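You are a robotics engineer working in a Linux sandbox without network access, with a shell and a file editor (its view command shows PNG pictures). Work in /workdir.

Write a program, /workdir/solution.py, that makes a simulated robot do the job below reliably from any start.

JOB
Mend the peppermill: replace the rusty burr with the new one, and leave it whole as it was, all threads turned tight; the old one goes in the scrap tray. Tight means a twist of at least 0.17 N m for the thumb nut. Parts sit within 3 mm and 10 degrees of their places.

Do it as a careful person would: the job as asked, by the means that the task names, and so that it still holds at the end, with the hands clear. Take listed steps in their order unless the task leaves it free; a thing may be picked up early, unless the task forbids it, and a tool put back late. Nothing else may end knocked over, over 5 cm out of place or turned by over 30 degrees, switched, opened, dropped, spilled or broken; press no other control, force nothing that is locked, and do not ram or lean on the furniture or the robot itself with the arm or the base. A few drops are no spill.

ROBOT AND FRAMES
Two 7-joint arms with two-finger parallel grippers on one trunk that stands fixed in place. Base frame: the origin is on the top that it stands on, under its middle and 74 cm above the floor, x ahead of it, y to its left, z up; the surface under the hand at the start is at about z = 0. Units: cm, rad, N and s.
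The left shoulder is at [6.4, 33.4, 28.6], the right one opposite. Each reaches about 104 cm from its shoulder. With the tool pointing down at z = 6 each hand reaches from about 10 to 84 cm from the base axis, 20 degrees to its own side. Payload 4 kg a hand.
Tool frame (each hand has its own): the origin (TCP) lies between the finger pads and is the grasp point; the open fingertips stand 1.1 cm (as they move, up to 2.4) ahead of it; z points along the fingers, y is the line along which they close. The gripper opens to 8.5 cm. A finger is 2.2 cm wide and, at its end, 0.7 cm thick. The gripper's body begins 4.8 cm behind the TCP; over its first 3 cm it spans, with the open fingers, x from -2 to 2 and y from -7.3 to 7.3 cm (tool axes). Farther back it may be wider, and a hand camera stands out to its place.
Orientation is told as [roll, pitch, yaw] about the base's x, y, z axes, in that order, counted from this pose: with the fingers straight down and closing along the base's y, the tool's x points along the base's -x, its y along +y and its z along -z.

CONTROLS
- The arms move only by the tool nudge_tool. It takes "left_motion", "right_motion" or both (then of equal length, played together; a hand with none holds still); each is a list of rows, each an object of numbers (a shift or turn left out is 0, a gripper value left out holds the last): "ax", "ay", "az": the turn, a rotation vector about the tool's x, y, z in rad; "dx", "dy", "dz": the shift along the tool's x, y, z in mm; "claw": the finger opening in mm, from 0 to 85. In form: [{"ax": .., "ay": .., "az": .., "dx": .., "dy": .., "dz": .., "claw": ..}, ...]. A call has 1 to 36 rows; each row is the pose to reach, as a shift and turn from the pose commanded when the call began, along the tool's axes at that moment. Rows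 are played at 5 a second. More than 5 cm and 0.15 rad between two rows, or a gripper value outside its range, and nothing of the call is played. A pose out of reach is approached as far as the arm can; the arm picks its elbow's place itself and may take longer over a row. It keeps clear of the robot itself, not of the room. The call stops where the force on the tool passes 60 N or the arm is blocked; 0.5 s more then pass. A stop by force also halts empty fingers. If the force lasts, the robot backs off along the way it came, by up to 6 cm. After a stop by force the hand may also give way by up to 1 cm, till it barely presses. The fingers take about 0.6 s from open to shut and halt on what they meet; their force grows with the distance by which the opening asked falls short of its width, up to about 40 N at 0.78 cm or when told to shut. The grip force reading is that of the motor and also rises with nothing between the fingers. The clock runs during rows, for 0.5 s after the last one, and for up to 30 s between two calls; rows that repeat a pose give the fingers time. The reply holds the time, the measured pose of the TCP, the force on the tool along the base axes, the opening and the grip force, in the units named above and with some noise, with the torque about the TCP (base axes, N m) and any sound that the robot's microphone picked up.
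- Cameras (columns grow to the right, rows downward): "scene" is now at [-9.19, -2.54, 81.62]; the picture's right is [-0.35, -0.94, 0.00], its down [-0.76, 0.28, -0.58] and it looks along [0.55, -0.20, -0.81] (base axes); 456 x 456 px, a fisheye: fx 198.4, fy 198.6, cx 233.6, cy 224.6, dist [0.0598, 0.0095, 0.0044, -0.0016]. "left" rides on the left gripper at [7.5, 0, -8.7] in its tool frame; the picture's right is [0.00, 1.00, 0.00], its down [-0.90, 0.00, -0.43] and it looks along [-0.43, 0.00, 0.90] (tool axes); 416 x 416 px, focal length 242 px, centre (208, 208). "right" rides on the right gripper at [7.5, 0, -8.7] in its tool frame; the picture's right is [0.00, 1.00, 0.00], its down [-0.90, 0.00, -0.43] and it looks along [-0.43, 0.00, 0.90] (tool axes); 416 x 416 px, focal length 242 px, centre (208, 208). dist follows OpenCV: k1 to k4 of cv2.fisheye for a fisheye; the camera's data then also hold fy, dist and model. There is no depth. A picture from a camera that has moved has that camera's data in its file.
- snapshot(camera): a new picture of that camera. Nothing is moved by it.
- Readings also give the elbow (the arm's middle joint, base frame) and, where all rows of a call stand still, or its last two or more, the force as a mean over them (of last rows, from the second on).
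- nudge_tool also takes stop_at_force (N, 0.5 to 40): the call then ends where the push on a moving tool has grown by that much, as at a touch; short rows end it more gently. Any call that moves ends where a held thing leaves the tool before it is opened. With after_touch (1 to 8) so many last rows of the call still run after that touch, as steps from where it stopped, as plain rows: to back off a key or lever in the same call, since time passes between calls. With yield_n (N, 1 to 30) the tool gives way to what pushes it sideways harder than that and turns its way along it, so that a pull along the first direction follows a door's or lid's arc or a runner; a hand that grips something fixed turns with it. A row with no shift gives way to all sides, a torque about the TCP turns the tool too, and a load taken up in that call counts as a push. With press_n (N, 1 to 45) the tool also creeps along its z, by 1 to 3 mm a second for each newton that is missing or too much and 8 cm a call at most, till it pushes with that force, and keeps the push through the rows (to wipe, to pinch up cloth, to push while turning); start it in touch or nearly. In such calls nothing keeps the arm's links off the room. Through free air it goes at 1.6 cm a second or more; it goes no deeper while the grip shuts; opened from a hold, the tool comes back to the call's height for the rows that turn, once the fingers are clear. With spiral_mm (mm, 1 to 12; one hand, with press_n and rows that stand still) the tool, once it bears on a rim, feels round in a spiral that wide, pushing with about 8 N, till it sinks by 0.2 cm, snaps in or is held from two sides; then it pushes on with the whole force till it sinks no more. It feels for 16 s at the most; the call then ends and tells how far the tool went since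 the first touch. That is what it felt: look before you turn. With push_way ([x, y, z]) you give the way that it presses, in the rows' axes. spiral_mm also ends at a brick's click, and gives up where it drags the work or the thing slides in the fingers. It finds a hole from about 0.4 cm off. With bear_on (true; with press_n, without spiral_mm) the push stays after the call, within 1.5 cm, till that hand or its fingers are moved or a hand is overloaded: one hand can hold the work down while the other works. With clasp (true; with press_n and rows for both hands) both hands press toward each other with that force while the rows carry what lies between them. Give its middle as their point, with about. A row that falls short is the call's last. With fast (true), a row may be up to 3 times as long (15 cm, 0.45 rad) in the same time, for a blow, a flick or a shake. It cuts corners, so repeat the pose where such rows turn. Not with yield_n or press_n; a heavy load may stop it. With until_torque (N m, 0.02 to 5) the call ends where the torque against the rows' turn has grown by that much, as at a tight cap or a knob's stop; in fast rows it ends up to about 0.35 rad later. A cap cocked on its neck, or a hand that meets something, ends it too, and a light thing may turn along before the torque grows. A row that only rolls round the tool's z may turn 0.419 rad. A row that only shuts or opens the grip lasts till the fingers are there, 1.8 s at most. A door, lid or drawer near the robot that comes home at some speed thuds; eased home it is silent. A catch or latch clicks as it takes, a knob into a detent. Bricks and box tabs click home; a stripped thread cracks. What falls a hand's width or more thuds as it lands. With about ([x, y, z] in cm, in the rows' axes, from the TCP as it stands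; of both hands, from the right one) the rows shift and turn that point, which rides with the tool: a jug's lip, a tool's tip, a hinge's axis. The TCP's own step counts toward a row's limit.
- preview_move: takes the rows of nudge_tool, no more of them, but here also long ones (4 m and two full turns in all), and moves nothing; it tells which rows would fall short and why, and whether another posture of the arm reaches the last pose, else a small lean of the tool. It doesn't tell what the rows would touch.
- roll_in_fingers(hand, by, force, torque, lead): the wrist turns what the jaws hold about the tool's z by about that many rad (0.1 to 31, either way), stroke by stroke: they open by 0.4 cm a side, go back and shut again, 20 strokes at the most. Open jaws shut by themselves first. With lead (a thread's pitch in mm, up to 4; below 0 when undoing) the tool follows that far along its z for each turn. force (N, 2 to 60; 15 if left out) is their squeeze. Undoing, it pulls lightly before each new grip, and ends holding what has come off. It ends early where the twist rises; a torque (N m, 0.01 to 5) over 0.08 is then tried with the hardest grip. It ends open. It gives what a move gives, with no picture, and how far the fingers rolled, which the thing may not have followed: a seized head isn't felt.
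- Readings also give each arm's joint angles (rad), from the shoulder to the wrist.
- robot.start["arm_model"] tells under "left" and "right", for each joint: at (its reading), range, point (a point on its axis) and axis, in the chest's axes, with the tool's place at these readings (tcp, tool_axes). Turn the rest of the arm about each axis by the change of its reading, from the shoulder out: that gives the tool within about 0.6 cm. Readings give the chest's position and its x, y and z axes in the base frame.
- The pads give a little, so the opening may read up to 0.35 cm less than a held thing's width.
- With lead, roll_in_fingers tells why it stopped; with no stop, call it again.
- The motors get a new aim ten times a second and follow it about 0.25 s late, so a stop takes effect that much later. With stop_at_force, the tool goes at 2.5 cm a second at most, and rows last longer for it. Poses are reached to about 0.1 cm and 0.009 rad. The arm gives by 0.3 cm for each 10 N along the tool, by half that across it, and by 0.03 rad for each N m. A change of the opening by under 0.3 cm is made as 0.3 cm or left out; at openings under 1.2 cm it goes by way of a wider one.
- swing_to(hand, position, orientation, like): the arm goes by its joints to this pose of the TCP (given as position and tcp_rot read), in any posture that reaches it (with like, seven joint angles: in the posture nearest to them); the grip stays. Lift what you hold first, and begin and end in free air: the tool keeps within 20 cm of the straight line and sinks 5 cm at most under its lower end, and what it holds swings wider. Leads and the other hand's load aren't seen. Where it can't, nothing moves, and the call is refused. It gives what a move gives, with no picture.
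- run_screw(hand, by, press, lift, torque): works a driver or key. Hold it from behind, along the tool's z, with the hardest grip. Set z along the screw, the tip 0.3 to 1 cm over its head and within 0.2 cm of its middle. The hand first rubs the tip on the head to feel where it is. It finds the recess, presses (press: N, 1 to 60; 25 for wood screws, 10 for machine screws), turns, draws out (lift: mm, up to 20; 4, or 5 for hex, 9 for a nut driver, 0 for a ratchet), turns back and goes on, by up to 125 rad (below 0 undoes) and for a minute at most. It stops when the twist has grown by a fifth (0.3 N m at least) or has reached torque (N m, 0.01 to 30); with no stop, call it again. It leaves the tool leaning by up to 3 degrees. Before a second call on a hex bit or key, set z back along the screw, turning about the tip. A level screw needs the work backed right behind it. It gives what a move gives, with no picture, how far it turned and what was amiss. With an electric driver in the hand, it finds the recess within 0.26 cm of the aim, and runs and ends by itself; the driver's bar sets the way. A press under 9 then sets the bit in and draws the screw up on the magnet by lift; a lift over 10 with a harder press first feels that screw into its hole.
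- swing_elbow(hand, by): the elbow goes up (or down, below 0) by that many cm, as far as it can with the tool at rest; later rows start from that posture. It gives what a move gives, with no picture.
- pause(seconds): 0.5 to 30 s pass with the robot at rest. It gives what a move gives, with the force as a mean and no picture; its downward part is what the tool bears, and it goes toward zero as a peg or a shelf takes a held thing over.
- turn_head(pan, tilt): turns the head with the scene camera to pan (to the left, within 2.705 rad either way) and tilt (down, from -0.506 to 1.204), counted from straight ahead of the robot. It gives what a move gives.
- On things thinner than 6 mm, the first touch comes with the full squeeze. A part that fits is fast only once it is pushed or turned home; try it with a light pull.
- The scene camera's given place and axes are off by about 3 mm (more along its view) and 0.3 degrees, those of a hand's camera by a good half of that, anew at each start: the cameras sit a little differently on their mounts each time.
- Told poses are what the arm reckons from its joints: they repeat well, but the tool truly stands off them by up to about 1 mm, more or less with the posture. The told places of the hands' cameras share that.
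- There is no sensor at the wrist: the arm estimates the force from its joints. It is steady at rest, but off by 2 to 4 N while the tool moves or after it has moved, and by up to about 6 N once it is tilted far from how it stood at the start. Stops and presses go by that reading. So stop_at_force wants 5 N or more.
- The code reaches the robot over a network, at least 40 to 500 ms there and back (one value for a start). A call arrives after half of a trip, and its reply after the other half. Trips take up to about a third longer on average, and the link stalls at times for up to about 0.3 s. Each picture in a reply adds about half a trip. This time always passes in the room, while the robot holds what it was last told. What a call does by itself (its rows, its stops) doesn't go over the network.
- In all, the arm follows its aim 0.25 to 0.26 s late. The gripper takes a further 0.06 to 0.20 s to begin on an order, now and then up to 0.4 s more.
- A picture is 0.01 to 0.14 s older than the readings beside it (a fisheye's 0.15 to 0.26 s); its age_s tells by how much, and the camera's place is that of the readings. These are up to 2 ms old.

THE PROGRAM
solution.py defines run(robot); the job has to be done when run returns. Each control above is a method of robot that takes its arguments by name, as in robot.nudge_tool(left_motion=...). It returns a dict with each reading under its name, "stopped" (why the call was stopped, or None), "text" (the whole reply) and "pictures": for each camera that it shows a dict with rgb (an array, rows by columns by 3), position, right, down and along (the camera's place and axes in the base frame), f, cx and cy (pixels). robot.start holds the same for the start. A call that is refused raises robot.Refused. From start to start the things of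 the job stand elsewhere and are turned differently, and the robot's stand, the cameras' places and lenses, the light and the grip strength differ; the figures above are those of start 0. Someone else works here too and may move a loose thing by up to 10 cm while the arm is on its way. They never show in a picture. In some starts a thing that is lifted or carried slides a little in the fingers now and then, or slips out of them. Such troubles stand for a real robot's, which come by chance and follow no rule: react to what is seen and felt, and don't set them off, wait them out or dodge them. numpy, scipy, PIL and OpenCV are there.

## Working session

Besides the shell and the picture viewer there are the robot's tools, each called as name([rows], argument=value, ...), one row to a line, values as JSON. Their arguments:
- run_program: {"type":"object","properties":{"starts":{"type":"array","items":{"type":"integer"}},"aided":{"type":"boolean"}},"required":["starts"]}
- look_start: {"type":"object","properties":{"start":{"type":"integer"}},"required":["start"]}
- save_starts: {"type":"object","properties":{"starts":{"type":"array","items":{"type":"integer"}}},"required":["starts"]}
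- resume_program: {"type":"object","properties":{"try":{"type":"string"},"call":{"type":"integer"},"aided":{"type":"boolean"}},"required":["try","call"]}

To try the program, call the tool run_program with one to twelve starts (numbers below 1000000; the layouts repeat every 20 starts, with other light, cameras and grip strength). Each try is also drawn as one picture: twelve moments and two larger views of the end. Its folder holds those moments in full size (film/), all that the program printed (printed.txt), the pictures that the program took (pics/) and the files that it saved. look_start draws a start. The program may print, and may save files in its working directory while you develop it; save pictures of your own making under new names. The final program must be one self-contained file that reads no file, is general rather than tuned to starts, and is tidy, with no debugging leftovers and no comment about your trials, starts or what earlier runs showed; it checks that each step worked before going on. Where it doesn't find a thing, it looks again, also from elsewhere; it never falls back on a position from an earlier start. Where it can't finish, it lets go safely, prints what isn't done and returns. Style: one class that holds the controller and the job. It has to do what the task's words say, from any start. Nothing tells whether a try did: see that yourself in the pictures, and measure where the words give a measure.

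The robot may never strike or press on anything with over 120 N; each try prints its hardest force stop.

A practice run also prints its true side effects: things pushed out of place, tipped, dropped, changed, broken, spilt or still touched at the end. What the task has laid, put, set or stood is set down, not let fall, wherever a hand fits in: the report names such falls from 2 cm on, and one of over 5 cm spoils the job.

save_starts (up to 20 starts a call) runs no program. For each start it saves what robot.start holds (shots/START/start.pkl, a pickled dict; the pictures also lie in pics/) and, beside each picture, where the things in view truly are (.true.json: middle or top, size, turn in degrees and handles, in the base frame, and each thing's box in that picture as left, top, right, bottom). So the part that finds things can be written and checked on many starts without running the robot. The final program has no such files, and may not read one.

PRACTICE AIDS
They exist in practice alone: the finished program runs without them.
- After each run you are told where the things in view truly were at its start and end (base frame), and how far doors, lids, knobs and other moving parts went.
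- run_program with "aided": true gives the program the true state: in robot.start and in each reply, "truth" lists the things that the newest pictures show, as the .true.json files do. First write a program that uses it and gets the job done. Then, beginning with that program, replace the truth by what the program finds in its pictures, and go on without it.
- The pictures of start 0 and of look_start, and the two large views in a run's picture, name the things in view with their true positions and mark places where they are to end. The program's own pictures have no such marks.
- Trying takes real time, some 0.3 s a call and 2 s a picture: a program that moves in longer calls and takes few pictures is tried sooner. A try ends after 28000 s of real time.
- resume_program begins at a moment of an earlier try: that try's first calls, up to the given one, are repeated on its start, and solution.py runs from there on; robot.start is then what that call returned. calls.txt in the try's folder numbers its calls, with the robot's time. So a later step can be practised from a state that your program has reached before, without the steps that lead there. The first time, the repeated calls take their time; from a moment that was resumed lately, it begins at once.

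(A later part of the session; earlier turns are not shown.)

run_program(starts=[0,1,5,7,9,17,18,13], aided=true)

```text
start 0: the program ran to its end; ended at 698 s after 239 calls; force stops 0; side effects: none; picture: runs/016_start0/film.png
truly, at the start (base frame, cm): new burr middle [63.1, -22.2, 1.4], turned 57.0 degrees; mill barrel middle [50.0, -21.0, 12.0], turned 0.0 degrees; domed cover middle [50.0, -21.0, 16.9], turned 0.0 degrees; mill crank middle [53.7, -21.0, 20.4], turned 0.0 degrees; thumb nut middle [50.0, -21.0, 20.8], turned 0.0 degrees; mill scrap top [82.2, -15.2, 0.4], turned 19.0 degrees; leaflet middle [30.4, 6.5, 13.3], turned -8.0 degrees
truly, at the end (base frame, cm): mill barrel middle [50.0, -21.0, 12.0], turned -1.0 degrees; domed cover middle [50.0, -21.0, 16.9], turned -1.0 degrees; mill crank middle [53.7, -21.1, 20.3], turned -2.0 degrees; mill scrap top [82.4, -15.2, 0.4], turned 19.0 degrees; white pizza box left front ear middle [24.6, 47.5, 0.2], turned to -0.0 degrees (shut 90.0, open 0.0); white pizza box left side middle [36.8, 47.6, 0.2], turned to 0.0 degrees (shut 90.0, open 0.0); white pizza box front wall middle [24.8, 36.0, 0.2], turned to -0.0 degrees (shut 90.0, open 0.0); white pizza box middle [36.8, 36.0, 0.2], turned -90.0 degrees; white pizza box wall top middle [22.0, 36.0, 0.2], turned to -0.0 degrees (shut 90.0, open 0.0); white pizza box inner wall middle [19.3, 36.0, 0.2], turned to 0.0 degrees (shut 90.0, open 0.0); white pizza box left back ear middle [48.9, 47.5, 0.2], turned to 0.0 degrees (shut 90.0, open 0.0)
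truly, parts that move: white pizza box right back ear turns from 90 (shut) to 0 (open) degrees: 0 at the start, 0 to 0 on the way, 0 at the end; white pizza box right side turns from 90 (shut) to 0 (open) degrees: 0 at the start, 0 to 0 on the way, 0 at the end; white pizza box right lid wing turns from 90 (shut) to 0 (open) degrees: 0 at the start, 0 to 0 on the way, 0 at the end; white pizza box back wall turns from 90 (shut) to 0 (open) degrees: -0 at the start, -0 to -0 on the way, -0 at the end; white pizza box right front ear turns from 90 (shut) to 0 (open) degrees: -0 at the start, -0 to -0 on the way, -0 at the end; white pizza box lid turns from 90 (shut) to 0 (open) degrees: 0 at the start, 0 to 0 on the way, 0 at the end; white pizza box left back ear turns from 90 (shut) to 0 (open) degrees: 0 at the start, 0 to 0 on the way, 0 at the end; white pizza box left lid wing turns from 90 (shut) to 0 (open) degrees: 0 at the start, 0 to 0 on the way, 0 at the end
done
real 1072

start 1: the program ran to its end; ended at 580 s after 42 calls; force stops 0; side effects: none; picture: runs/016_start1/film.png
truly, at the start (base frame, cm): new burr middle [45.1, 45.1, 1.4], turned -71.0 degrees; mill barrel middle [55.0, 36.0, 12.0], turned 180.0 degrees; domed cover middle [55.0, 36.0, 16.9], turned 180.0 degrees; mill crank middle [51.3, 36.0, 20.4], turned 180.0 degrees; thumb nut middle [55.0, 36.0, 20.8], turned -180.0 degrees; mill scrap top [32.2, 34.6, 0.4], turned -34.0 degrees; leaflet middle [29.0, 10.9, 13.3], turned 0.0 degrees; white pizza box right lid wing middle [44.2, -10.4, 0.2], turned to 0.0 degrees (shut 90.0, open 0.0); meat pide middle [19.5, -7.5, 2.1], turned 2.0 degrees; white pizza box right back ear middle [56.1, -9.5, 0.2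], turned to 0.0 degrees (shut 90.0, open 0.0); spinach pide middle [19.5, -15.0, 2.1], turned -2.0 degrees; white pizza box lid flap middle [33.4, -21.0, 0.2], turned to 0.0 degrees (shut 90.0, open 0.0); baking board middle [19.5, -15.0, 0.6], turned 0.0 degrees; white pizza box lid middle [44.5, -21.0, 0.2], turned to 0.0 degrees (shut 90.0, open 0.0); scrap tray middle [32.2, 34.6, 1.1], turned -34.0 degrees
truly, at the end (base frame, cm): new burr middle [45.1, 45.1, 1.4], turned -71.0 degrees; mill barrel middle [55.0, 36.1, 12.0], turned -179.0 degrees; domed cover middle [55.0, 36.1, 16.9], turned -179.0 degrees; mill crank middle [51.1, 36.0, 20.1], turned -179.0 degrees; thumb nut middle [55.0, 36.0, 21.4], turned -151.0 degrees; mill scrap top [32.2, 34.6, 0.4], turned -34.0 degrees; pepper mill base middle [55.0, 36.0, 10.3], turned -179.0 degrees; scrap tray middle [32.2, 34.6, 1.1], turned -34.0 degrees; leaflet middle [29.0, 10.9, 13.3], turned 0.0 degrees; leaflet middle [90.3, 23.3, 13.3], turned -173.0 degrees
truly, parts that move: white pizza box right lid wing turns from 90 (shut) to 0 (open) degrees: 0 at the start, 0 to 0 on the way, 0 at the end; white pizza box right back ear turns from 90 (shut) to 0 (open) degrees: 0 at the start, 0 to 0 on the way, 0 at the end; white pizza box lid flap turns from 90 (shut) to 0 (open) degrees: 0 at the start, 0 to 0 on the way, 0 at the end; white pizza box lid turns from 90 (shut) to 0 (open) degrees: 0 at the start, 0 to 0 on the way, 0 at the end; white pizza box back wall turns from 90 (shut) to 0 (open) degrees: -0 at the start, -0 to -0 on the way, -0 at the end; white pizza box left lid wing turns from 90 (shut) to 0 (open) degrees: 0 at the start, 0 to 0 on the way, 0 at the end; white pizza box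 left back ear turns from 90 (shut) to 0 (open) degrees: 0 at the start, 0 to 0 on the way, 0 at the end; white pizza box left side turns from 90 (shut) to 0 (open) degrees: 0 at the start, 0 to 0 on the way, 0 at the end
FAILED the thumb nut does not come off
real 896

start 5: the program ran to its end; ended at 252 s after 58 calls; force stops 0; side effects: none; picture: runs/016_start5/film.png
truly, at the start (base frame, cm): new burr middle [68.6, -7.9, 1.4], turned -82.0 degrees; mill barrel middle [55.0, -16.0, 12.0], turned 0.0 degrees; domed cover middle [55.0, -16.0, 16.9], turned 0.0 degrees; mill crank middle [58.7, -16.0, 20.4], turned 0.0 degrees; thumb nut middle [55.0, -16.0, 20.8], turned 0.0 degrees; mill scrap top [89.1, -12.9, 0.4], turned -29.0 degrees; leaflet middle [32.9, 5.7, 13.3], turned 6.0 degrees; pepper mill base middle [55.0, -16.0, 10.3], turned 0.0 degrees; white pizza box right side middle [41.8, 29.4, 0.2], turned to 0.0 degrees (shut 90.0, open 0.0); white pizza box right back ear middle [53.9, 29.4, 0.2], turned to 0.0 degrees (shut 90.0, open 0.0); white pizza box right front ear middle [29.6, 29.4, 0.2], turned to -0.0 degrees (shut 90.0, open 0.0); leaflet middle [81.0, 9.1, 13.3], turned 180.0 degrees
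truly, at the end (base frame, cm): mill barrel middle [55.0, -16.0, 12.0], turned 0.0 degrees; domed cover middle [55.0, -16.0, 16.9], turned 0.0 degrees; mill crank middle [58.8, -16.1, 20.1], turned 0.0 degrees; thumb nut middle [49.6, -33.6, 1.1], turned 24.0 degrees; mill scrap top [89.1, -12.9, 0.4], turned -29.0 degrees; pepper mill base middle [55.0, -16.0, 10.3], turned 0.0 degrees; white pizza box left front ear middle [29.6, 52.5, 0.2], turned to -0.0 degrees (shut 90.0, open 0.0); white pizza box front wall middle [29.8, 41.0, 0.2], turned to -0.0 degrees (shut 90.0, open 0.0); white pizza box wall top middle [27.0, 41.0, 0.2], turned to -0.0 degrees (shut 90.0, open 0.0); white pizza box inner wall middle [24.3, 41.0, 0.2], turned to 0.0 degrees (shut 90.0, open 0.0); white pizza box left side middle [41.8, 52.6, 0.2], turned to 0.0 degrees (shut 90.0, open 0.0); leaflet middle [32.9, 5.7, 13.3], turned 6.0 degrees; white pizza box middle [41.8, 41.0, 0.2], turned -90.0 degrees; white pizza box right front ear middle [29.6, 29.4, 0.2], turned to -0.0 degrees (shut 90.0, open 0.0)
truly, parts that move: white pizza box right side turns from 90 (shut) to 0 (open) degrees: 0 at the start, 0 to 0 on the way, 0 at the end; white pizza box right back ear turns from 90 (shut) to 0 (open) degrees: 0 at the start, 0 to 0 on the way, 0 at the end; white pizza box right front ear turns from 90 (shut) to 0 (open) degrees: -0 at the start, -0 to -0 on the way, -0 at the end; white pizza box right lid wing turns from 90 (shut) to 0 (open) degrees: 0 at the start, 0 to 0 on the way, 0 at the end; white pizza box back wall turns from 90 (shut) to 0 (open) degrees: -0 at the start, -0 to -0 on the way, -0 at the end; white pizza box lid turns from 90 (shut) to 0 (open) degrees: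 0 at the start, 0 to 0 on the way, 0 at the end; white pizza box left back ear turns from 90 (shut) to 0 (open) degrees: 0 at the start, 0 to 0 on the way, 0 at the end; white pizza box front wall turns from 90 (shut) to 0 (open) degrees: -0 at the start, -0 to -0 on the way, -0 at the end
FAILED neither hand finds a way to move the crank
real 444

start 7: the program ran to its end; ended at 771 s after 487 calls; force stops 0; side effects: none; picture: runs/016_start7/film.png
truly, at the start (base frame, cm): new burr middle [12.7, -7.5, 1.4], turned 166.0 degrees; mill barrel middle [14.0, 5.0, 12.0], turned -90.0 degrees; domed cover middle [14.0, 5.0, 16.9], turned -90.0 degrees; mill crank middle [14.0, 1.3, 20.4], turned -90.0 degrees; thumb nut middle [14.0, 5.0, 20.8], turned -90.0 degrees; mill scrap top [5.6, -18.4, 0.4], turned 85.0 degrees; leaflet middle [39.1, -21.0, 13.3], turned 90.0 degrees; leaflet middle [35.6, 31.0, 13.3], turned -101.0 degrees; pepper mill base middle [14.0, 5.0, 10.3], turned -90.0 degrees
truly, at the end (base frame, cm): mill barrel middle [14.1, 5.0, 12.0], turned -94.0 degrees; domed cover middle [14.1, 5.0, 16.9], turned -90.0 degrees; mill crank middle [13.9, 1.3, 20.3], turned -92.0 degrees; thumb nut middle [14.0, 5.0, 20.8], turned -65.0 degrees; rusty burr middle [5.8, -18.4, 1.8], turned 135.0 degrees; mill scrap top [5.5, -18.5, 0.4], turned 85.0 degrees; leaflet middle [35.6, 31.0, 13.3], turned -101.0 degrees; leaflet middle [39.1, -21.0, 13.3], turned 90.0 degrees
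truly, parts that move: white pizza box right side turns from 90 (shut) to 0 (open) degrees: 0 at the start, 0 to 0 on the way, 0 at the end; white pizza box right front ear turns from 90 (shut) to 0 (open) degrees: -0 at the start, -0 to -0 on the way, -0 at the end; white pizza box front wall turns from 90 (shut) to 0 (open) degrees: -0 at the start, -0 to -0 on the way, -0 at the end; white pizza box wall top turns from 90 (shut) to 0 (open) degrees: -0 at the start, -0 to -0 on the way, -0 at the end; white pizza box inner wall turns from 90 (shut) to 0 (open) degrees: 0 at the start, 0 to 0 on the way, 0 at the end; white pizza box right lid wing turns from 90 (shut) to 0 (open) degrees: 0 at the start, 0 to 0 on the way, 0 at the end; white pizza box right back ear turns from 90 (shut) to 0 (open) degrees: 0 at the start, 0 to 0 on the way, 0 at the end
done
real 1305

start 9: the program ran to its end; ended at 258 s after 86 calls; force stops 0; side effects: mill nut is still touched; picture: runs/016_start9/film.png
truly, at the start (base frame, cm): new burr middle [22.3, 42.7, 1.4], turned -37.0 degrees; mill barrel middle [55.0, 36.0, 12.0], turned 180.0 degrees; domed cover middle [55.0, 36.0, 16.9], turned 180.0 degrees; mill crank middle [51.3, 36.0, 20.4], turned 180.0 degrees; thumb nut middle [55.0, 36.0, 20.8], turned -180.0 degrees; mill scrap top [31.4, 37.9, 0.4], turned -178.0 degrees; leaflet middle [29.0, 10.9, 13.3], turned 0.0 degrees; white pizza box right lid wing middle [44.2, -10.4, 0.2], turned to 0.0 degrees (shut 90.0, open 0.0); meat pide middle [19.5, -7.5, 2.1], turned 2.0 degrees
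truly, at the end (base frame, cm): new burr middle [22.3, 42.7, 1.4], turned -37.0 degrees; mill barrel middle [55.0, 36.0, 12.0], turned 180.0 degrees; domed cover middle [55.0, 36.0, 16.9], turned -180.0 degrees; mill crank middle [51.2, 36.1, 20.1], turned 180.0 degrees; thumb nut middle [55.0, 35.9, 25.3], turned -155.0 degrees; mill scrap top [31.4, 37.9, 0.4], turned -178.0 degrees; pepper mill base middle [55.0, 36.0, 10.3], turned 180.0 degrees; scrap tray middle [31.4, 37.9, 1.1], turned -178.0 degrees; leaflet middle [83.5, 12.7, 13.3], turned -172.0 degrees; leaflet middle [29.0, 10.9, 13.3], turned 0.0 degrees
truly, parts that move: white pizza box right lid wing turns from 90 (shut) to 0 (open) degrees: 0 at the start, 0 to 0 on the way, 0 at the end; white pizza box lid turns from 90 (shut) to 0 (open) degrees: 0 at the start, 0 to 0 on the way, 0 at the end; white pizza box lid flap turns from 90 (shut) to 0 (open) degrees: 0 at the start, 0 to 0 on the way, 0 at the end; white pizza box right back ear turns from 90 (shut) to 0 (open) degrees: 0 at the start, 0 to 0 on the way, 0 at the end; white pizza box back wall turns from 90 (shut) to 0 (open) degrees: -0 at the start, -0 to -0 on the way, -0 at the end; white pizza box left lid wing turns from 90 (shut) to 0 (open) degrees: 0 at the start, 0 to 0 on the way, 0 at the end; white pizza box left back ear turns from 90 (shut) to 0 (open) degrees: 0 at the start, 0 to 0 on the way, 0 at the end; white pizza box left side turns from 90 (shut) to 0 (open) degrees: 0 at the start, 0 to 0 on the way, 0 at the end
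FAILED no way to bring the nut to the table
real 429

start 17: the program ran to its end; ended at 244 s after 86 calls; force stops 0; side effects: mill nut is still touched; picture: runs/016_start17/film.png
truly, at the start (base frame, cm): new burr middle [2.8, 10.2, 1.4], turned -61.0 degrees; mill barrel middle [14.0, 5.0, 12.0], turned -90.0 degrees; domed cover middle [14.0, 5.0, 16.9], turned -90.0 degrees; mill crank middle [14.0, 1.3, 20.4], turned -90.0 degrees; thumb nut middle [14.0, 5.0, 20.8], turned -90.0 degrees; mill scrap top [10.4, -13.0, 0.4], turned -175.0 degrees; leaflet middle [39.1, -21.0, 13.3], turned 90.0 degrees; leaflet middle [41.2, 36.4, 13.3], turned -94.0 degrees; pepper mill base middle [14.0, 5.0, 10.3], turned -90.0 degrees; white pizza box right lid wing middle [60.4, -5.8, 0.2], turned to 0.0 degrees (shut 90.0, open 0.0); scrap tray middle [10.4, -13.0, 1.1], turned -175.0 degrees
truly, at the end (base frame, cm): new burr middle [2.8, 10.2, 1.4], turned -61.0 degrees; mill barrel middle [14.0, 5.0, 12.0], turned -90.0 degrees; domed cover middle [14.0, 5.0, 16.9], turned -90.0 degrees; mill crank middle [14.0, 1.2, 20.1], turned -90.0 degrees; thumb nut middle [14.0, 5.0, 25.3], turned -65.0 degrees; mill scrap top [10.4, -13.0, 0.4], turned -175.0 degrees; pepper mill base middle [14.0, 5.0, 10.3], turned -90.0 degrees; scrap tray middle [10.4, -13.0, 1.1], turned -175.0 degrees; leaflet middle [41.2, 36.4, 13.3], turned -94.0 degrees; leaflet middle [39.1, -21.0, 13.3], turned 90.0 degrees
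truly, parts that move: white pizza box right lid wing turns from 90 (shut) to 0 (open) degrees: 0 at the start, 0 to 0 on the way, 0 at the end; white pizza box right front ear turns from 90 (shut) to 0 (open) degrees: -0 at the start, -0 to -0 on the way, -0 at the end; white pizza box right side turns from 90 (shut) to 0 (open) degrees: 0 at the start, 0 to 0 on the way, 0 at the end; white pizza box front wall turns from 90 (shut) to 0 (open) degrees: -0 at the start, -0 to -0 on the way, -0 at the end; white pizza box wall top turns from 90 (shut) to 0 (open) degrees: -0 at the start, -0 to -0 on the way, -0 at the end; white pizza box inner wall turns from 90 (shut) to 0 (open) degrees: 0 at the start, 0 to 0 on the way, 0 at the end
FAILED no way to bring the nut to the table
real 431

start 18: the program ran to its end; ended at 372 s after 408 calls; force stops 0; side effects: none; picture: runs/016_start18/film.png
truly, at the start (base frame, cm): new burr middle [2.5, -21.7, 1.4], turned -130.0 degrees; mill barrel middle [14.0, 5.0, 12.0], turned -90.0 degrees; domed cover middle [14.0, 5.0, 16.9], turned -90.0 degrees; mill crank middle [14.0, 1.3, 20.4], turned -90.0 degrees; thumb nut middle [14.0, 5.0, 20.8], turned -90.0 degrees; mill scrap top [19.8, -9.6, 0.4], turned -50.0 degrees; leaflet middle [37.1, 25.5, 13.3], turned -74.0 degrees; leaflet middle [39.1, -21.0, 13.3], turned 90.0 degrees; white pizza box right side middle [59.4, 18.2, 0.2], turned to 0.0 degrees (shut 90.0, open 0.0); scrap tray middle [19.8, -9.6, 1.1], turned -50.0 degrees; white pizza box right front ear middle [59.4, 30.4, 0.2], turned to -0.0 degrees (shut 90.0, open 0.0); white pizza box right back ear middle [59.5, 6.1, 0.2], turned to 0.0 degrees (shut 90.0, open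 0.0)
truly, at the end (base frame, cm): new burr middle [2.5, -21.7, 1.4], turned -130.0 degrees; mill barrel middle [14.0, 5.0, 12.0], turned -90.0 degrees; domed cover middle [14.0, 5.0, 16.9], turned -90.0 degrees; mill crank middle [-2.9, 14.2, 1.9], turned -45.0 degrees; thumb nut middle [1.6, 18.0, 1.1], turned -51.0 degrees; mill scrap top [19.8, -9.6, 0.4], turned -50.0 degrees; pepper mill base middle [14.0, 5.0, 10.3], turned -90.0 degrees; scrap tray middle [19.8, -9.6, 1.1], turned -50.0 degrees; leaflet middle [37.1, 25.5, 13.3], turned -74.0 degrees
truly, parts that move: white pizza box right side turns from 90 (shut) to 0 (open) degrees: 0 at the start, 0 to 0 on the way, 0 at the end; white pizza box right front ear turns from 90 (shut) to 0 (open) degrees: -0 at the start, -0 to -0 on the way, -0 at the end; white pizza box right back ear turns from 90 (shut) to 0 (open) degrees: 0 at the start, 0 to 0 on the way, 0 at the end; white pizza box front wall turns from 90 (shut) to 0 (open) degrees: -0 at the start, -0 to -0 on the way, -0 at the end; white pizza box wall top turns from 90 (shut) to 0 (open) degrees: -0 at the start, -0 to -0 on the way, -0 at the end; white pizza box inner wall turns from 90 (shut) to 0 (open) degrees: 0 at the start, 0 to 0 on the way, 0 at the end
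FAILED neither hand finds a way to move the cover
real 779

start 13: the program ran to its end; ended at 246 s after 86 calls; force stops 0; side effects: mill nut is still touched; picture: runs/016_start13/film.png
truly, at the start (base frame, cm): new burr middle [40.7, 38.0, 1.4], turned 81.0 degrees; mill barrel middle [55.0, 36.0, 12.0], turned 180.0 degrees; domed cover middle [55.0, 36.0, 16.9], turned 180.0 degrees; mill crank middle [51.3, 36.0, 20.4], turned 180.0 degrees; thumb nut middle [55.0, 36.0, 20.8], turned -180.0 degrees; mill scrap top [33.6, 52.3, 0.4], turned 108.0 degrees; leaflet middle [29.0, 10.9, 13.3], turned 0.0 degrees; scrap tray middle [33.6, 52.3, 1.1], turned 108.0 degrees; pepper mill base middle [55.0, 36.0, 10.3], turned 180.0 degrees
truly, at the end (base frame, cm): new burr middle [40.7, 38.0, 1.4], turned 81.0 degrees; mill barrel middle [55.0, 36.0, 12.0], turned -180.0 degrees; domed cover middle [55.0, 36.0, 16.9], turned -180.0 degrees; mill crank middle [51.2, 36.0, 20.1], turned -180.0 degrees; thumb nut middle [55.0, 36.0, 25.3], turned -152.0 degrees; pepper mill base middle [55.0, 36.0, 10.3], turned 180.0 degrees; scrap tray middle [33.6, 52.3, 1.1], turned 108.0 degrees; leaflet middle [29.0, 10.9, 13.3], turned 0.0 degrees; leaflet middle [85.8, 11.4, 13.3], turned 163.0 degrees
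truly, parts that move: white pizza box right lid wing turns from 90 (shut) to 0 (open) degrees: 0 at the start, 0 to 0 on the way, 0 at the end; white pizza box lid turns from 90 (shut) to 0 (open) degrees: 0 at the start, 0 to 0 on the way, 0 at the end; white pizza box lid flap turns from 90 (shut) to 0 (open) degrees: 0 at the start, 0 to 0 on the way, 0 at the end; white pizza box right back ear turns from 90 (shut) to 0 (open) degrees: 0 at the start, 0 to 0 on the way, 0 at the end; white pizza box back wall turns from 90 (shut) to 0 (open) degrees: -0 at the start, -0 to -0 on the way, -0 at the end; white pizza box left lid wing turns from 90 (shut) to 0 (open) degrees: 0 at the start, 0 to 0 on the way, 0 at the end; white pizza box left back ear turns from 90 (shut) to 0 (open) degrees: 0 at the start, 0 to 0 on the way, 0 at the end; white pizza box left side turns from 90 (shut) to 0 (open) degrees: 0 at the start, 0 to 0 on the way, 0 at the end
FAILED no way to bring the nut to the table
real 416
```

```bash
cd /workdir; for r in runs/016*; do echo $r; grep -E "LOST|MOVED|refused" $r/log.txt | cut -c1-200 | head -8; done
```

```text
runs/016_start0
 339.3    refused [ 82.  -15.7   8.    1.2   0.6] right hand would fall short: row 5, 6 (row 5: joint 6 at its end (1 is at the shoulder); short by 3.4 cm and 0.0 rad; another posture of the arm reach
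 339.3    refused [ 82.  -15.7   8.    1.2   0.6] right hand would fall short: row 5, 6 (row 5: joint 6 at its end (1 is at the shoulder); short by 9.1 cm and 0.017 rad; another posture of the arm rea
 339.3    refused [ 82.  -15.7   8.    1.2   0.6] right hand would fall short: row 5, 6 (row 5: joint 6 at its end (1 is at the shoulder); short by 3.4 cm and 0.0 rad; another posture of the arm reach
 360.1    refused [ 81.9 -15.8   7.9   1.2   0.6] right hand would fall short: row 1, 2 (row 1: joint 6 at its end (1 is at the shoulder); short by 3.4 cm and 0.0 rad; another posture of the arm reach
 360.1    refused [ 81.9 -15.8   7.9   1.2   0.6] right hand would fall short: row 1, 2 (row 1: joint 6 at its end (1 is at the shoulder); short by 9.4 cm and 0.0 rad; another posture of the arm reach
 360.1    refused [ 81.9 -15.8   7.9   1.2   0.6] right hand would fall short: row 1, 2 (row 1: joint 6 at its end (1 is at the shoulder); short by 3.4 cm and 0.0 rad; another posture of the arm reach
 375.0    refused [ 50.6 -21.   25.8   3.1   0.6] right hand would fall short: row 5 (row 5: joint 6 at its end (1 is at the shoulder); short by 6.7 cm and 0.192 rad; another posture of the arm reache
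 375.0    refused [ 50.6 -21.   25.8   3.1   0.6] right hand would fall short: row 5 (row 5: joint 6 at its end (1 is at the shoulder); short by 1.5 cm and 0.017 rad; another posture of the arm reache
runs/016_start1
runs/016_start13
 242.0    refused [65.2 46.8  6.5  1.6  0. ] left hand would fall short: row 1, 2, 3 (row 1: joint 6, 7 at its end (1 is at the shoulder); short by 2.5 cm and 0.175 rad; another posture of the arm rea
 242.0    refused [65.2 46.8  6.5  1.6  0. ] left hand would fall short: row 1, 2, 3 (row 1: joint 6, 7 at its end (1 is at the shoulder); short by 8.7 cm and 0.314 rad; another posture of the arm rea
 242.0    refused [64.  51.6  6.5  1.6  0. ] left hand would fall short: row 1, 2, 3 (row 1: joint 6, 7 at its end (1 is at the shoulder); short by 2.3 cm and 0.14 rad; another posture of the arm reac
 242.0    refused [65.2 46.8  6.5  1.6  0. ] left hand would fall short: row 1, 2, 3, 4 (row 1: joint 6, 7 at its end (1 is at the shoulder); short by 2.5 cm and 0.175 rad; another posture of the arm 
 242.0    refused [64.  51.6  6.5  1.6  0. ] left hand would fall short: row 1, 2, 3 (row 1: joint 6, 7 at its end (1 is at the shoulder); short by 9.0 cm and 0.314 rad; another posture of the arm rea
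 242.0    refused [64.  51.6  6.5  1.6  0. ] left hand would fall short: row 1, 2, 3, 4 (row 1: joint 6, 7 at its end (1 is at the shoulder); short by 2.3 cm and 0.14 rad; another posture of the arm r
 242.0    refused [54.4 54.   6.5  1.6  0. ] left hand would fall short: row 2, 3, 4 (row 2: joint 6, 7 at its end (1 is at the shoulder); short by 13.6 cm and 0.454 rad; another posture of the arm re
 242.0    refused [54.4 54.   6.5  1.6  0. ] left hand would fall short: row 2, 3, 4 (row 2: joint 6, 7 at its end (1 is at the shoulder); short by 10.2 cm and 0.471 rad; another posture of the arm re
runs/016_start17
 239.8    refused [13.6 20.4  6.5  2.4  0. ] right hand would fall short: row 2, 3 (row 2: joint 6, 7 at its end (1 is at the shoulder); short by 7.7 cm and 0.07 rad; another posture of the arm reache
 239.8    refused [13.6 20.4  6.5  2.4  0. ] right hand would fall short: row 2, 3 (row 2: joint 7 at its end (1 is at the shoulder); short by 5.4 cm and 0.07 rad; another posture of the arm reaches t
 239.8    refused [13.6 20.4  6.5  2.4  0. ] right hand would fall short: row 2, 3, 4 (row 2: joint 6, 7 at its end (1 is at the shoulder); short by 6.0 cm and 0.07 rad; another posture of the arm rea
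 239.8    refused [17.2 24.   6.5  2.4  0. ] right hand would fall short: row 2, 3 (row 2: joint 6, 7 at its end (1 is at the shoulder); short by 18.0 cm and 0.122 rad; another posture of the arm reac
 239.8    refused [17.2 24.   6.5  2.4  0. ] right hand would fall short: row 2, 3 (row 2: joint 6, 7 at its end (1 is at the shoulder); short by 12.2 cm and 0.175 rad; another posture of the arm reac
 239.8    refused [17.2 24.   6.5  2.4  0. ] right hand would fall short: row 2, 3, 4 (row 2: joint 6, 7 at its end (1 is at the shoulder); short by 13.6 cm and 0.122 rad; another posture of the arm r
 239.8    refused [18.4 19.2  6.5  2.4  0. ] right hand would fall short: row 2, 3 (row 2: joint 6, 7 at its end (1 is at the shoulder); short by 11.9 cm and 0.087 rad; another posture of the arm reac
 239.8    refused [18.4 19.2  6.5  2.4  0. ] right hand would fall short: row 2, 3 (row 2: joint 6, 7 at its end (1 is at the shoulder); short by 8.5 cm and 0.122 rad; another posture of the arm reach
runs/016_start18
 245.8    refused [13.5 20.5  6.5  2.4  0. ] right hand would fall short: row 2, 3 (row 2: joint 6, 7 at its end (1 is at the shoulder); short by 8.1 cm and 0.052 rad; another posture of the arm reach
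 245.8    refused [13.5 20.5  6.5  2.4  0. ] right hand would fall short: row 2, 3 (row 2: joint 7 at its end (1 is at the shoulder); short by 5.4 cm and 0.07 rad; another posture of the arm reaches t
 245.8    refused [13.5 20.5  6.5  2.4  0. ] right hand would fall short: row 2, 3, 4 (row 2: joint 6, 7 at its end (1 is at the shoulder); short by 5.8 cm and 0.052 rad; another posture of the arm re
 245.8    refused [-3.3 16.8  6.5  3.1  0. ] right hand would fall short: row 1, 2, 3 (row 1: joint 6, 7 at its end (1 is at the shoulder); short by 0.4 cm and 0.017 rad; another posture of the arm re
 245.8    refused [ 1.5 18.   6.5  3.1  0. ] right hand would fall short: row 1, 2, 3 (row 1: joint 6, 7 at its end (1 is at the shoulder); short by 1.5 cm and 0.087 rad; another posture of the arm re
 245.8    refused [-3.3 16.8  6.5  3.1  0. ] right hand would fall short: row 1, 2, 3, 4 (row 1: joint 6, 7 at its end (1 is at the shoulder); short by 0.4 cm and 0.017 rad; another posture of the arm
 245.8    refused [ 1.5 18.   6.5  3.1  0. ] right hand would fall short: row 1, 2, 3, 4 (row 1: joint 6, 7 at its end (1 is at the shoulder); short by 1.5 cm and 0.087 rad; another posture of the arm
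 245.8    refused [-3.3 16.8  6.5  3.1  0. ] right hand would fall short: row 2, 3, 4 (row 2: joint 6, 7 at its end (1 is at the shoulder); short by 10.4 cm and 0.506 rad; another posture of the arm r
runs/016_start5
 239.3    refused [ 47.2 -28.8   6.5   1.6   0. ] right hand would fall short: row 2, 3 (row 2: joint 6, 7 at its end (1 is at the shoulder); short by 13.4 cm and 0.314 rad; another posture of the arm
 239.3    refused [ 47.2 -28.8   6.5   1.6   0. ] right hand would fall short: row 1, 2, 3 (row 1: joint 6, 7 at its end (1 is at the shoulder); short by 5.2 cm and 0.175 rad; another posture of the a
 239.3    refused [ 47.2 -28.8   6.5   1.6   0. ] right hand would fall short: row 2, 3, 4 (row 2: joint 6, 7 at its end (1 is at the shoulder); short by 9.8 cm and 0.349 rad; another posture of the a
 251.2    refused [ 55.  -16.   28.7   3.1   0. ] right hand would fall short: row 1, 2, 3 (row 1: joint 6, 7 at its end (1 is at the shoulder); short by 19.8 cm and 0.942 rad; another posture of the 
 251.2    refused [ 55.  -16.   28.7   3.1   0. ] right hand would fall short: row 1, 2, 3 (row 1: joint 6, 7 at its end (1 is at the shoulder); short by 15.6 cm and 0.838 rad; another posture of the 
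 251.2    refused [ 55.  -16.   28.7   3.1   0. ] right hand would fall short: row 1, 2, 3 (row 1: joint 6, 7 at its end (1 is at the shoulder); short by 13.3 cm and 0.628 rad; another posture of the 
 251.2    refused [ 55.  -16.   28.7   6.3   0. ] right hand would fall short: row 1, 2, 3 (row 1: joint 6, 7 at its end (1 is at the shoulder); short by 8.8 cm and 0.977 rad; another posture of the a
 251.2    refused [ 55.  -16.   28.7   6.3   0. ] right hand would fall short: row 1, 2, 3 (row 1: joint 6, 7 at its end (1 is at the shoulder); short by 8.9 cm and 0.89 rad; another posture of the ar
runs/016_start7
 241.0    refused [ 8.9 20.3  6.5  2.4  0. ] right hand would fall short: row 2, 3, 4 (row 2: joint 6, 7 at its end (1 is at the shoulder); short by 1.0 cm and 0.017 rad; another posture of the arm re
 241.0    refused [ 8.9 20.3  6.5  2.4  0. ] right hand would fall short: row 2, 3, 4 (row 2: joint 6, 7 at its end (1 is at the shoulder); short by 1.7 cm and 0.017 rad; another posture of the arm re
 241.0    refused [ 8.9 20.3  6.5  2.4  0. ] right hand would fall short: row 2, 3, 4 (row 2: joint 6, 7 at its end (1 is at the shoulder); short by 5.2 cm and 0.0 rad; another posture of the arm reac
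 241.0    refused [-2.  13.3  6.5  4.7  0. ] right hand would fall short: row 1, 2, 3 (row 1: joint 6, 7 at its end (1 is at the shoulder); short by 5.6 cm and 0.82 rad; another posture of the arm rea
 241.0    refused [-2.  13.3  6.5  4.7  0. ] right hand would fall short: row 2, 3, 4 (row 2: joint 6, 7 at its end (1 is at the shoulder); short by 6.4 cm and 0.942 rad; another posture of the arm re
 241.0    refused [-2.  13.3  6.5  4.7  0. ] right hand would fall short: row 2, 3, 4 (row 2: joint 6, 7 at its end (1 is at the shoulder); short by 10.3 cm and 0.855 rad; another posture of the arm r
 241.0    refused [-1.9 13.3  6.5  3.9  0. ] right hand would fall short: row 1, 2, 3 (row 1: joint 6, 7 at its end (1 is at the shoulder); short by 3.8 cm and 0.401 rad; another posture of the arm re
 241.0    refused [-1.9 13.3  6.5  3.9  0. ] right hand would fall short: row 2, 3, 4 (row 2: joint 6, 7 at its end (1 is at the shoulder); short by 6.7 cm and 0.384 rad; another posture of the arm re
runs/016_start9
 249.2    refused [65.2 46.9  6.5  1.6  0. ] left hand would fall short: row 1, 2, 3 (row 1: joint 6, 7 at its end (1 is at the shoulder); short by 2.4 cm and 0.175 rad; another posture of the arm rea
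 249.2    refused [65.2 46.9  6.5  1.6  0. ] left hand would fall short: row 1, 2, 3 (row 1: joint 6, 7 at its end (1 is at the shoulder); short by 8.5 cm and 0.314 rad; another posture of the arm rea
 249.2    refused [65.2 46.9  6.5  1.6  0. ] left hand would fall short: row 1, 2, 3, 4 (row 1: joint 6, 7 at its end (1 is at the shoulder); short by 2.4 cm and 0.175 rad; another posture of the arm 
 249.2    refused [54.4 54.1  6.5  1.6  0. ] left hand would fall short: row 2, 3 (row 2: joint 6, 7 at its end (1 is at the shoulder); short by 17.6 cm and 0.419 rad; another posture of the arm reach
 249.2    refused [54.4 54.1  6.5  1.6  0. ] left hand would fall short: row 1, 2, 3 (row 1: joint 6, 7 at its end (1 is at the shoulder); short by 7.0 cm and 0.262 rad; another posture of the arm rea
 249.2    refused [46.  51.7  6.5  1.6  0. ] left hand would fall short: row 2, 3, 4 (row 2: joint 6, 7 at its end (1 is at the shoulder); short by 1.9 cm and 0.07 rad; another posture of the arm reac
 249.2    refused [54.4 54.1  6.5  1.6  0. ] left hand would fall short: row 2, 3, 4 (row 2: joint 6, 7 at its end (1 is at the shoulder); short by 13.5 cm and 0.471 rad; another posture of the arm re
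 249.2    refused [46.  51.7  6.5  1.6  0. ] left hand would fall short: row 1, 2, 3 (row 1: joint 6, 7 at its end (1 is at the shoulder); short by 3.4 cm and 0.122 rad; another posture of the arm rea
```

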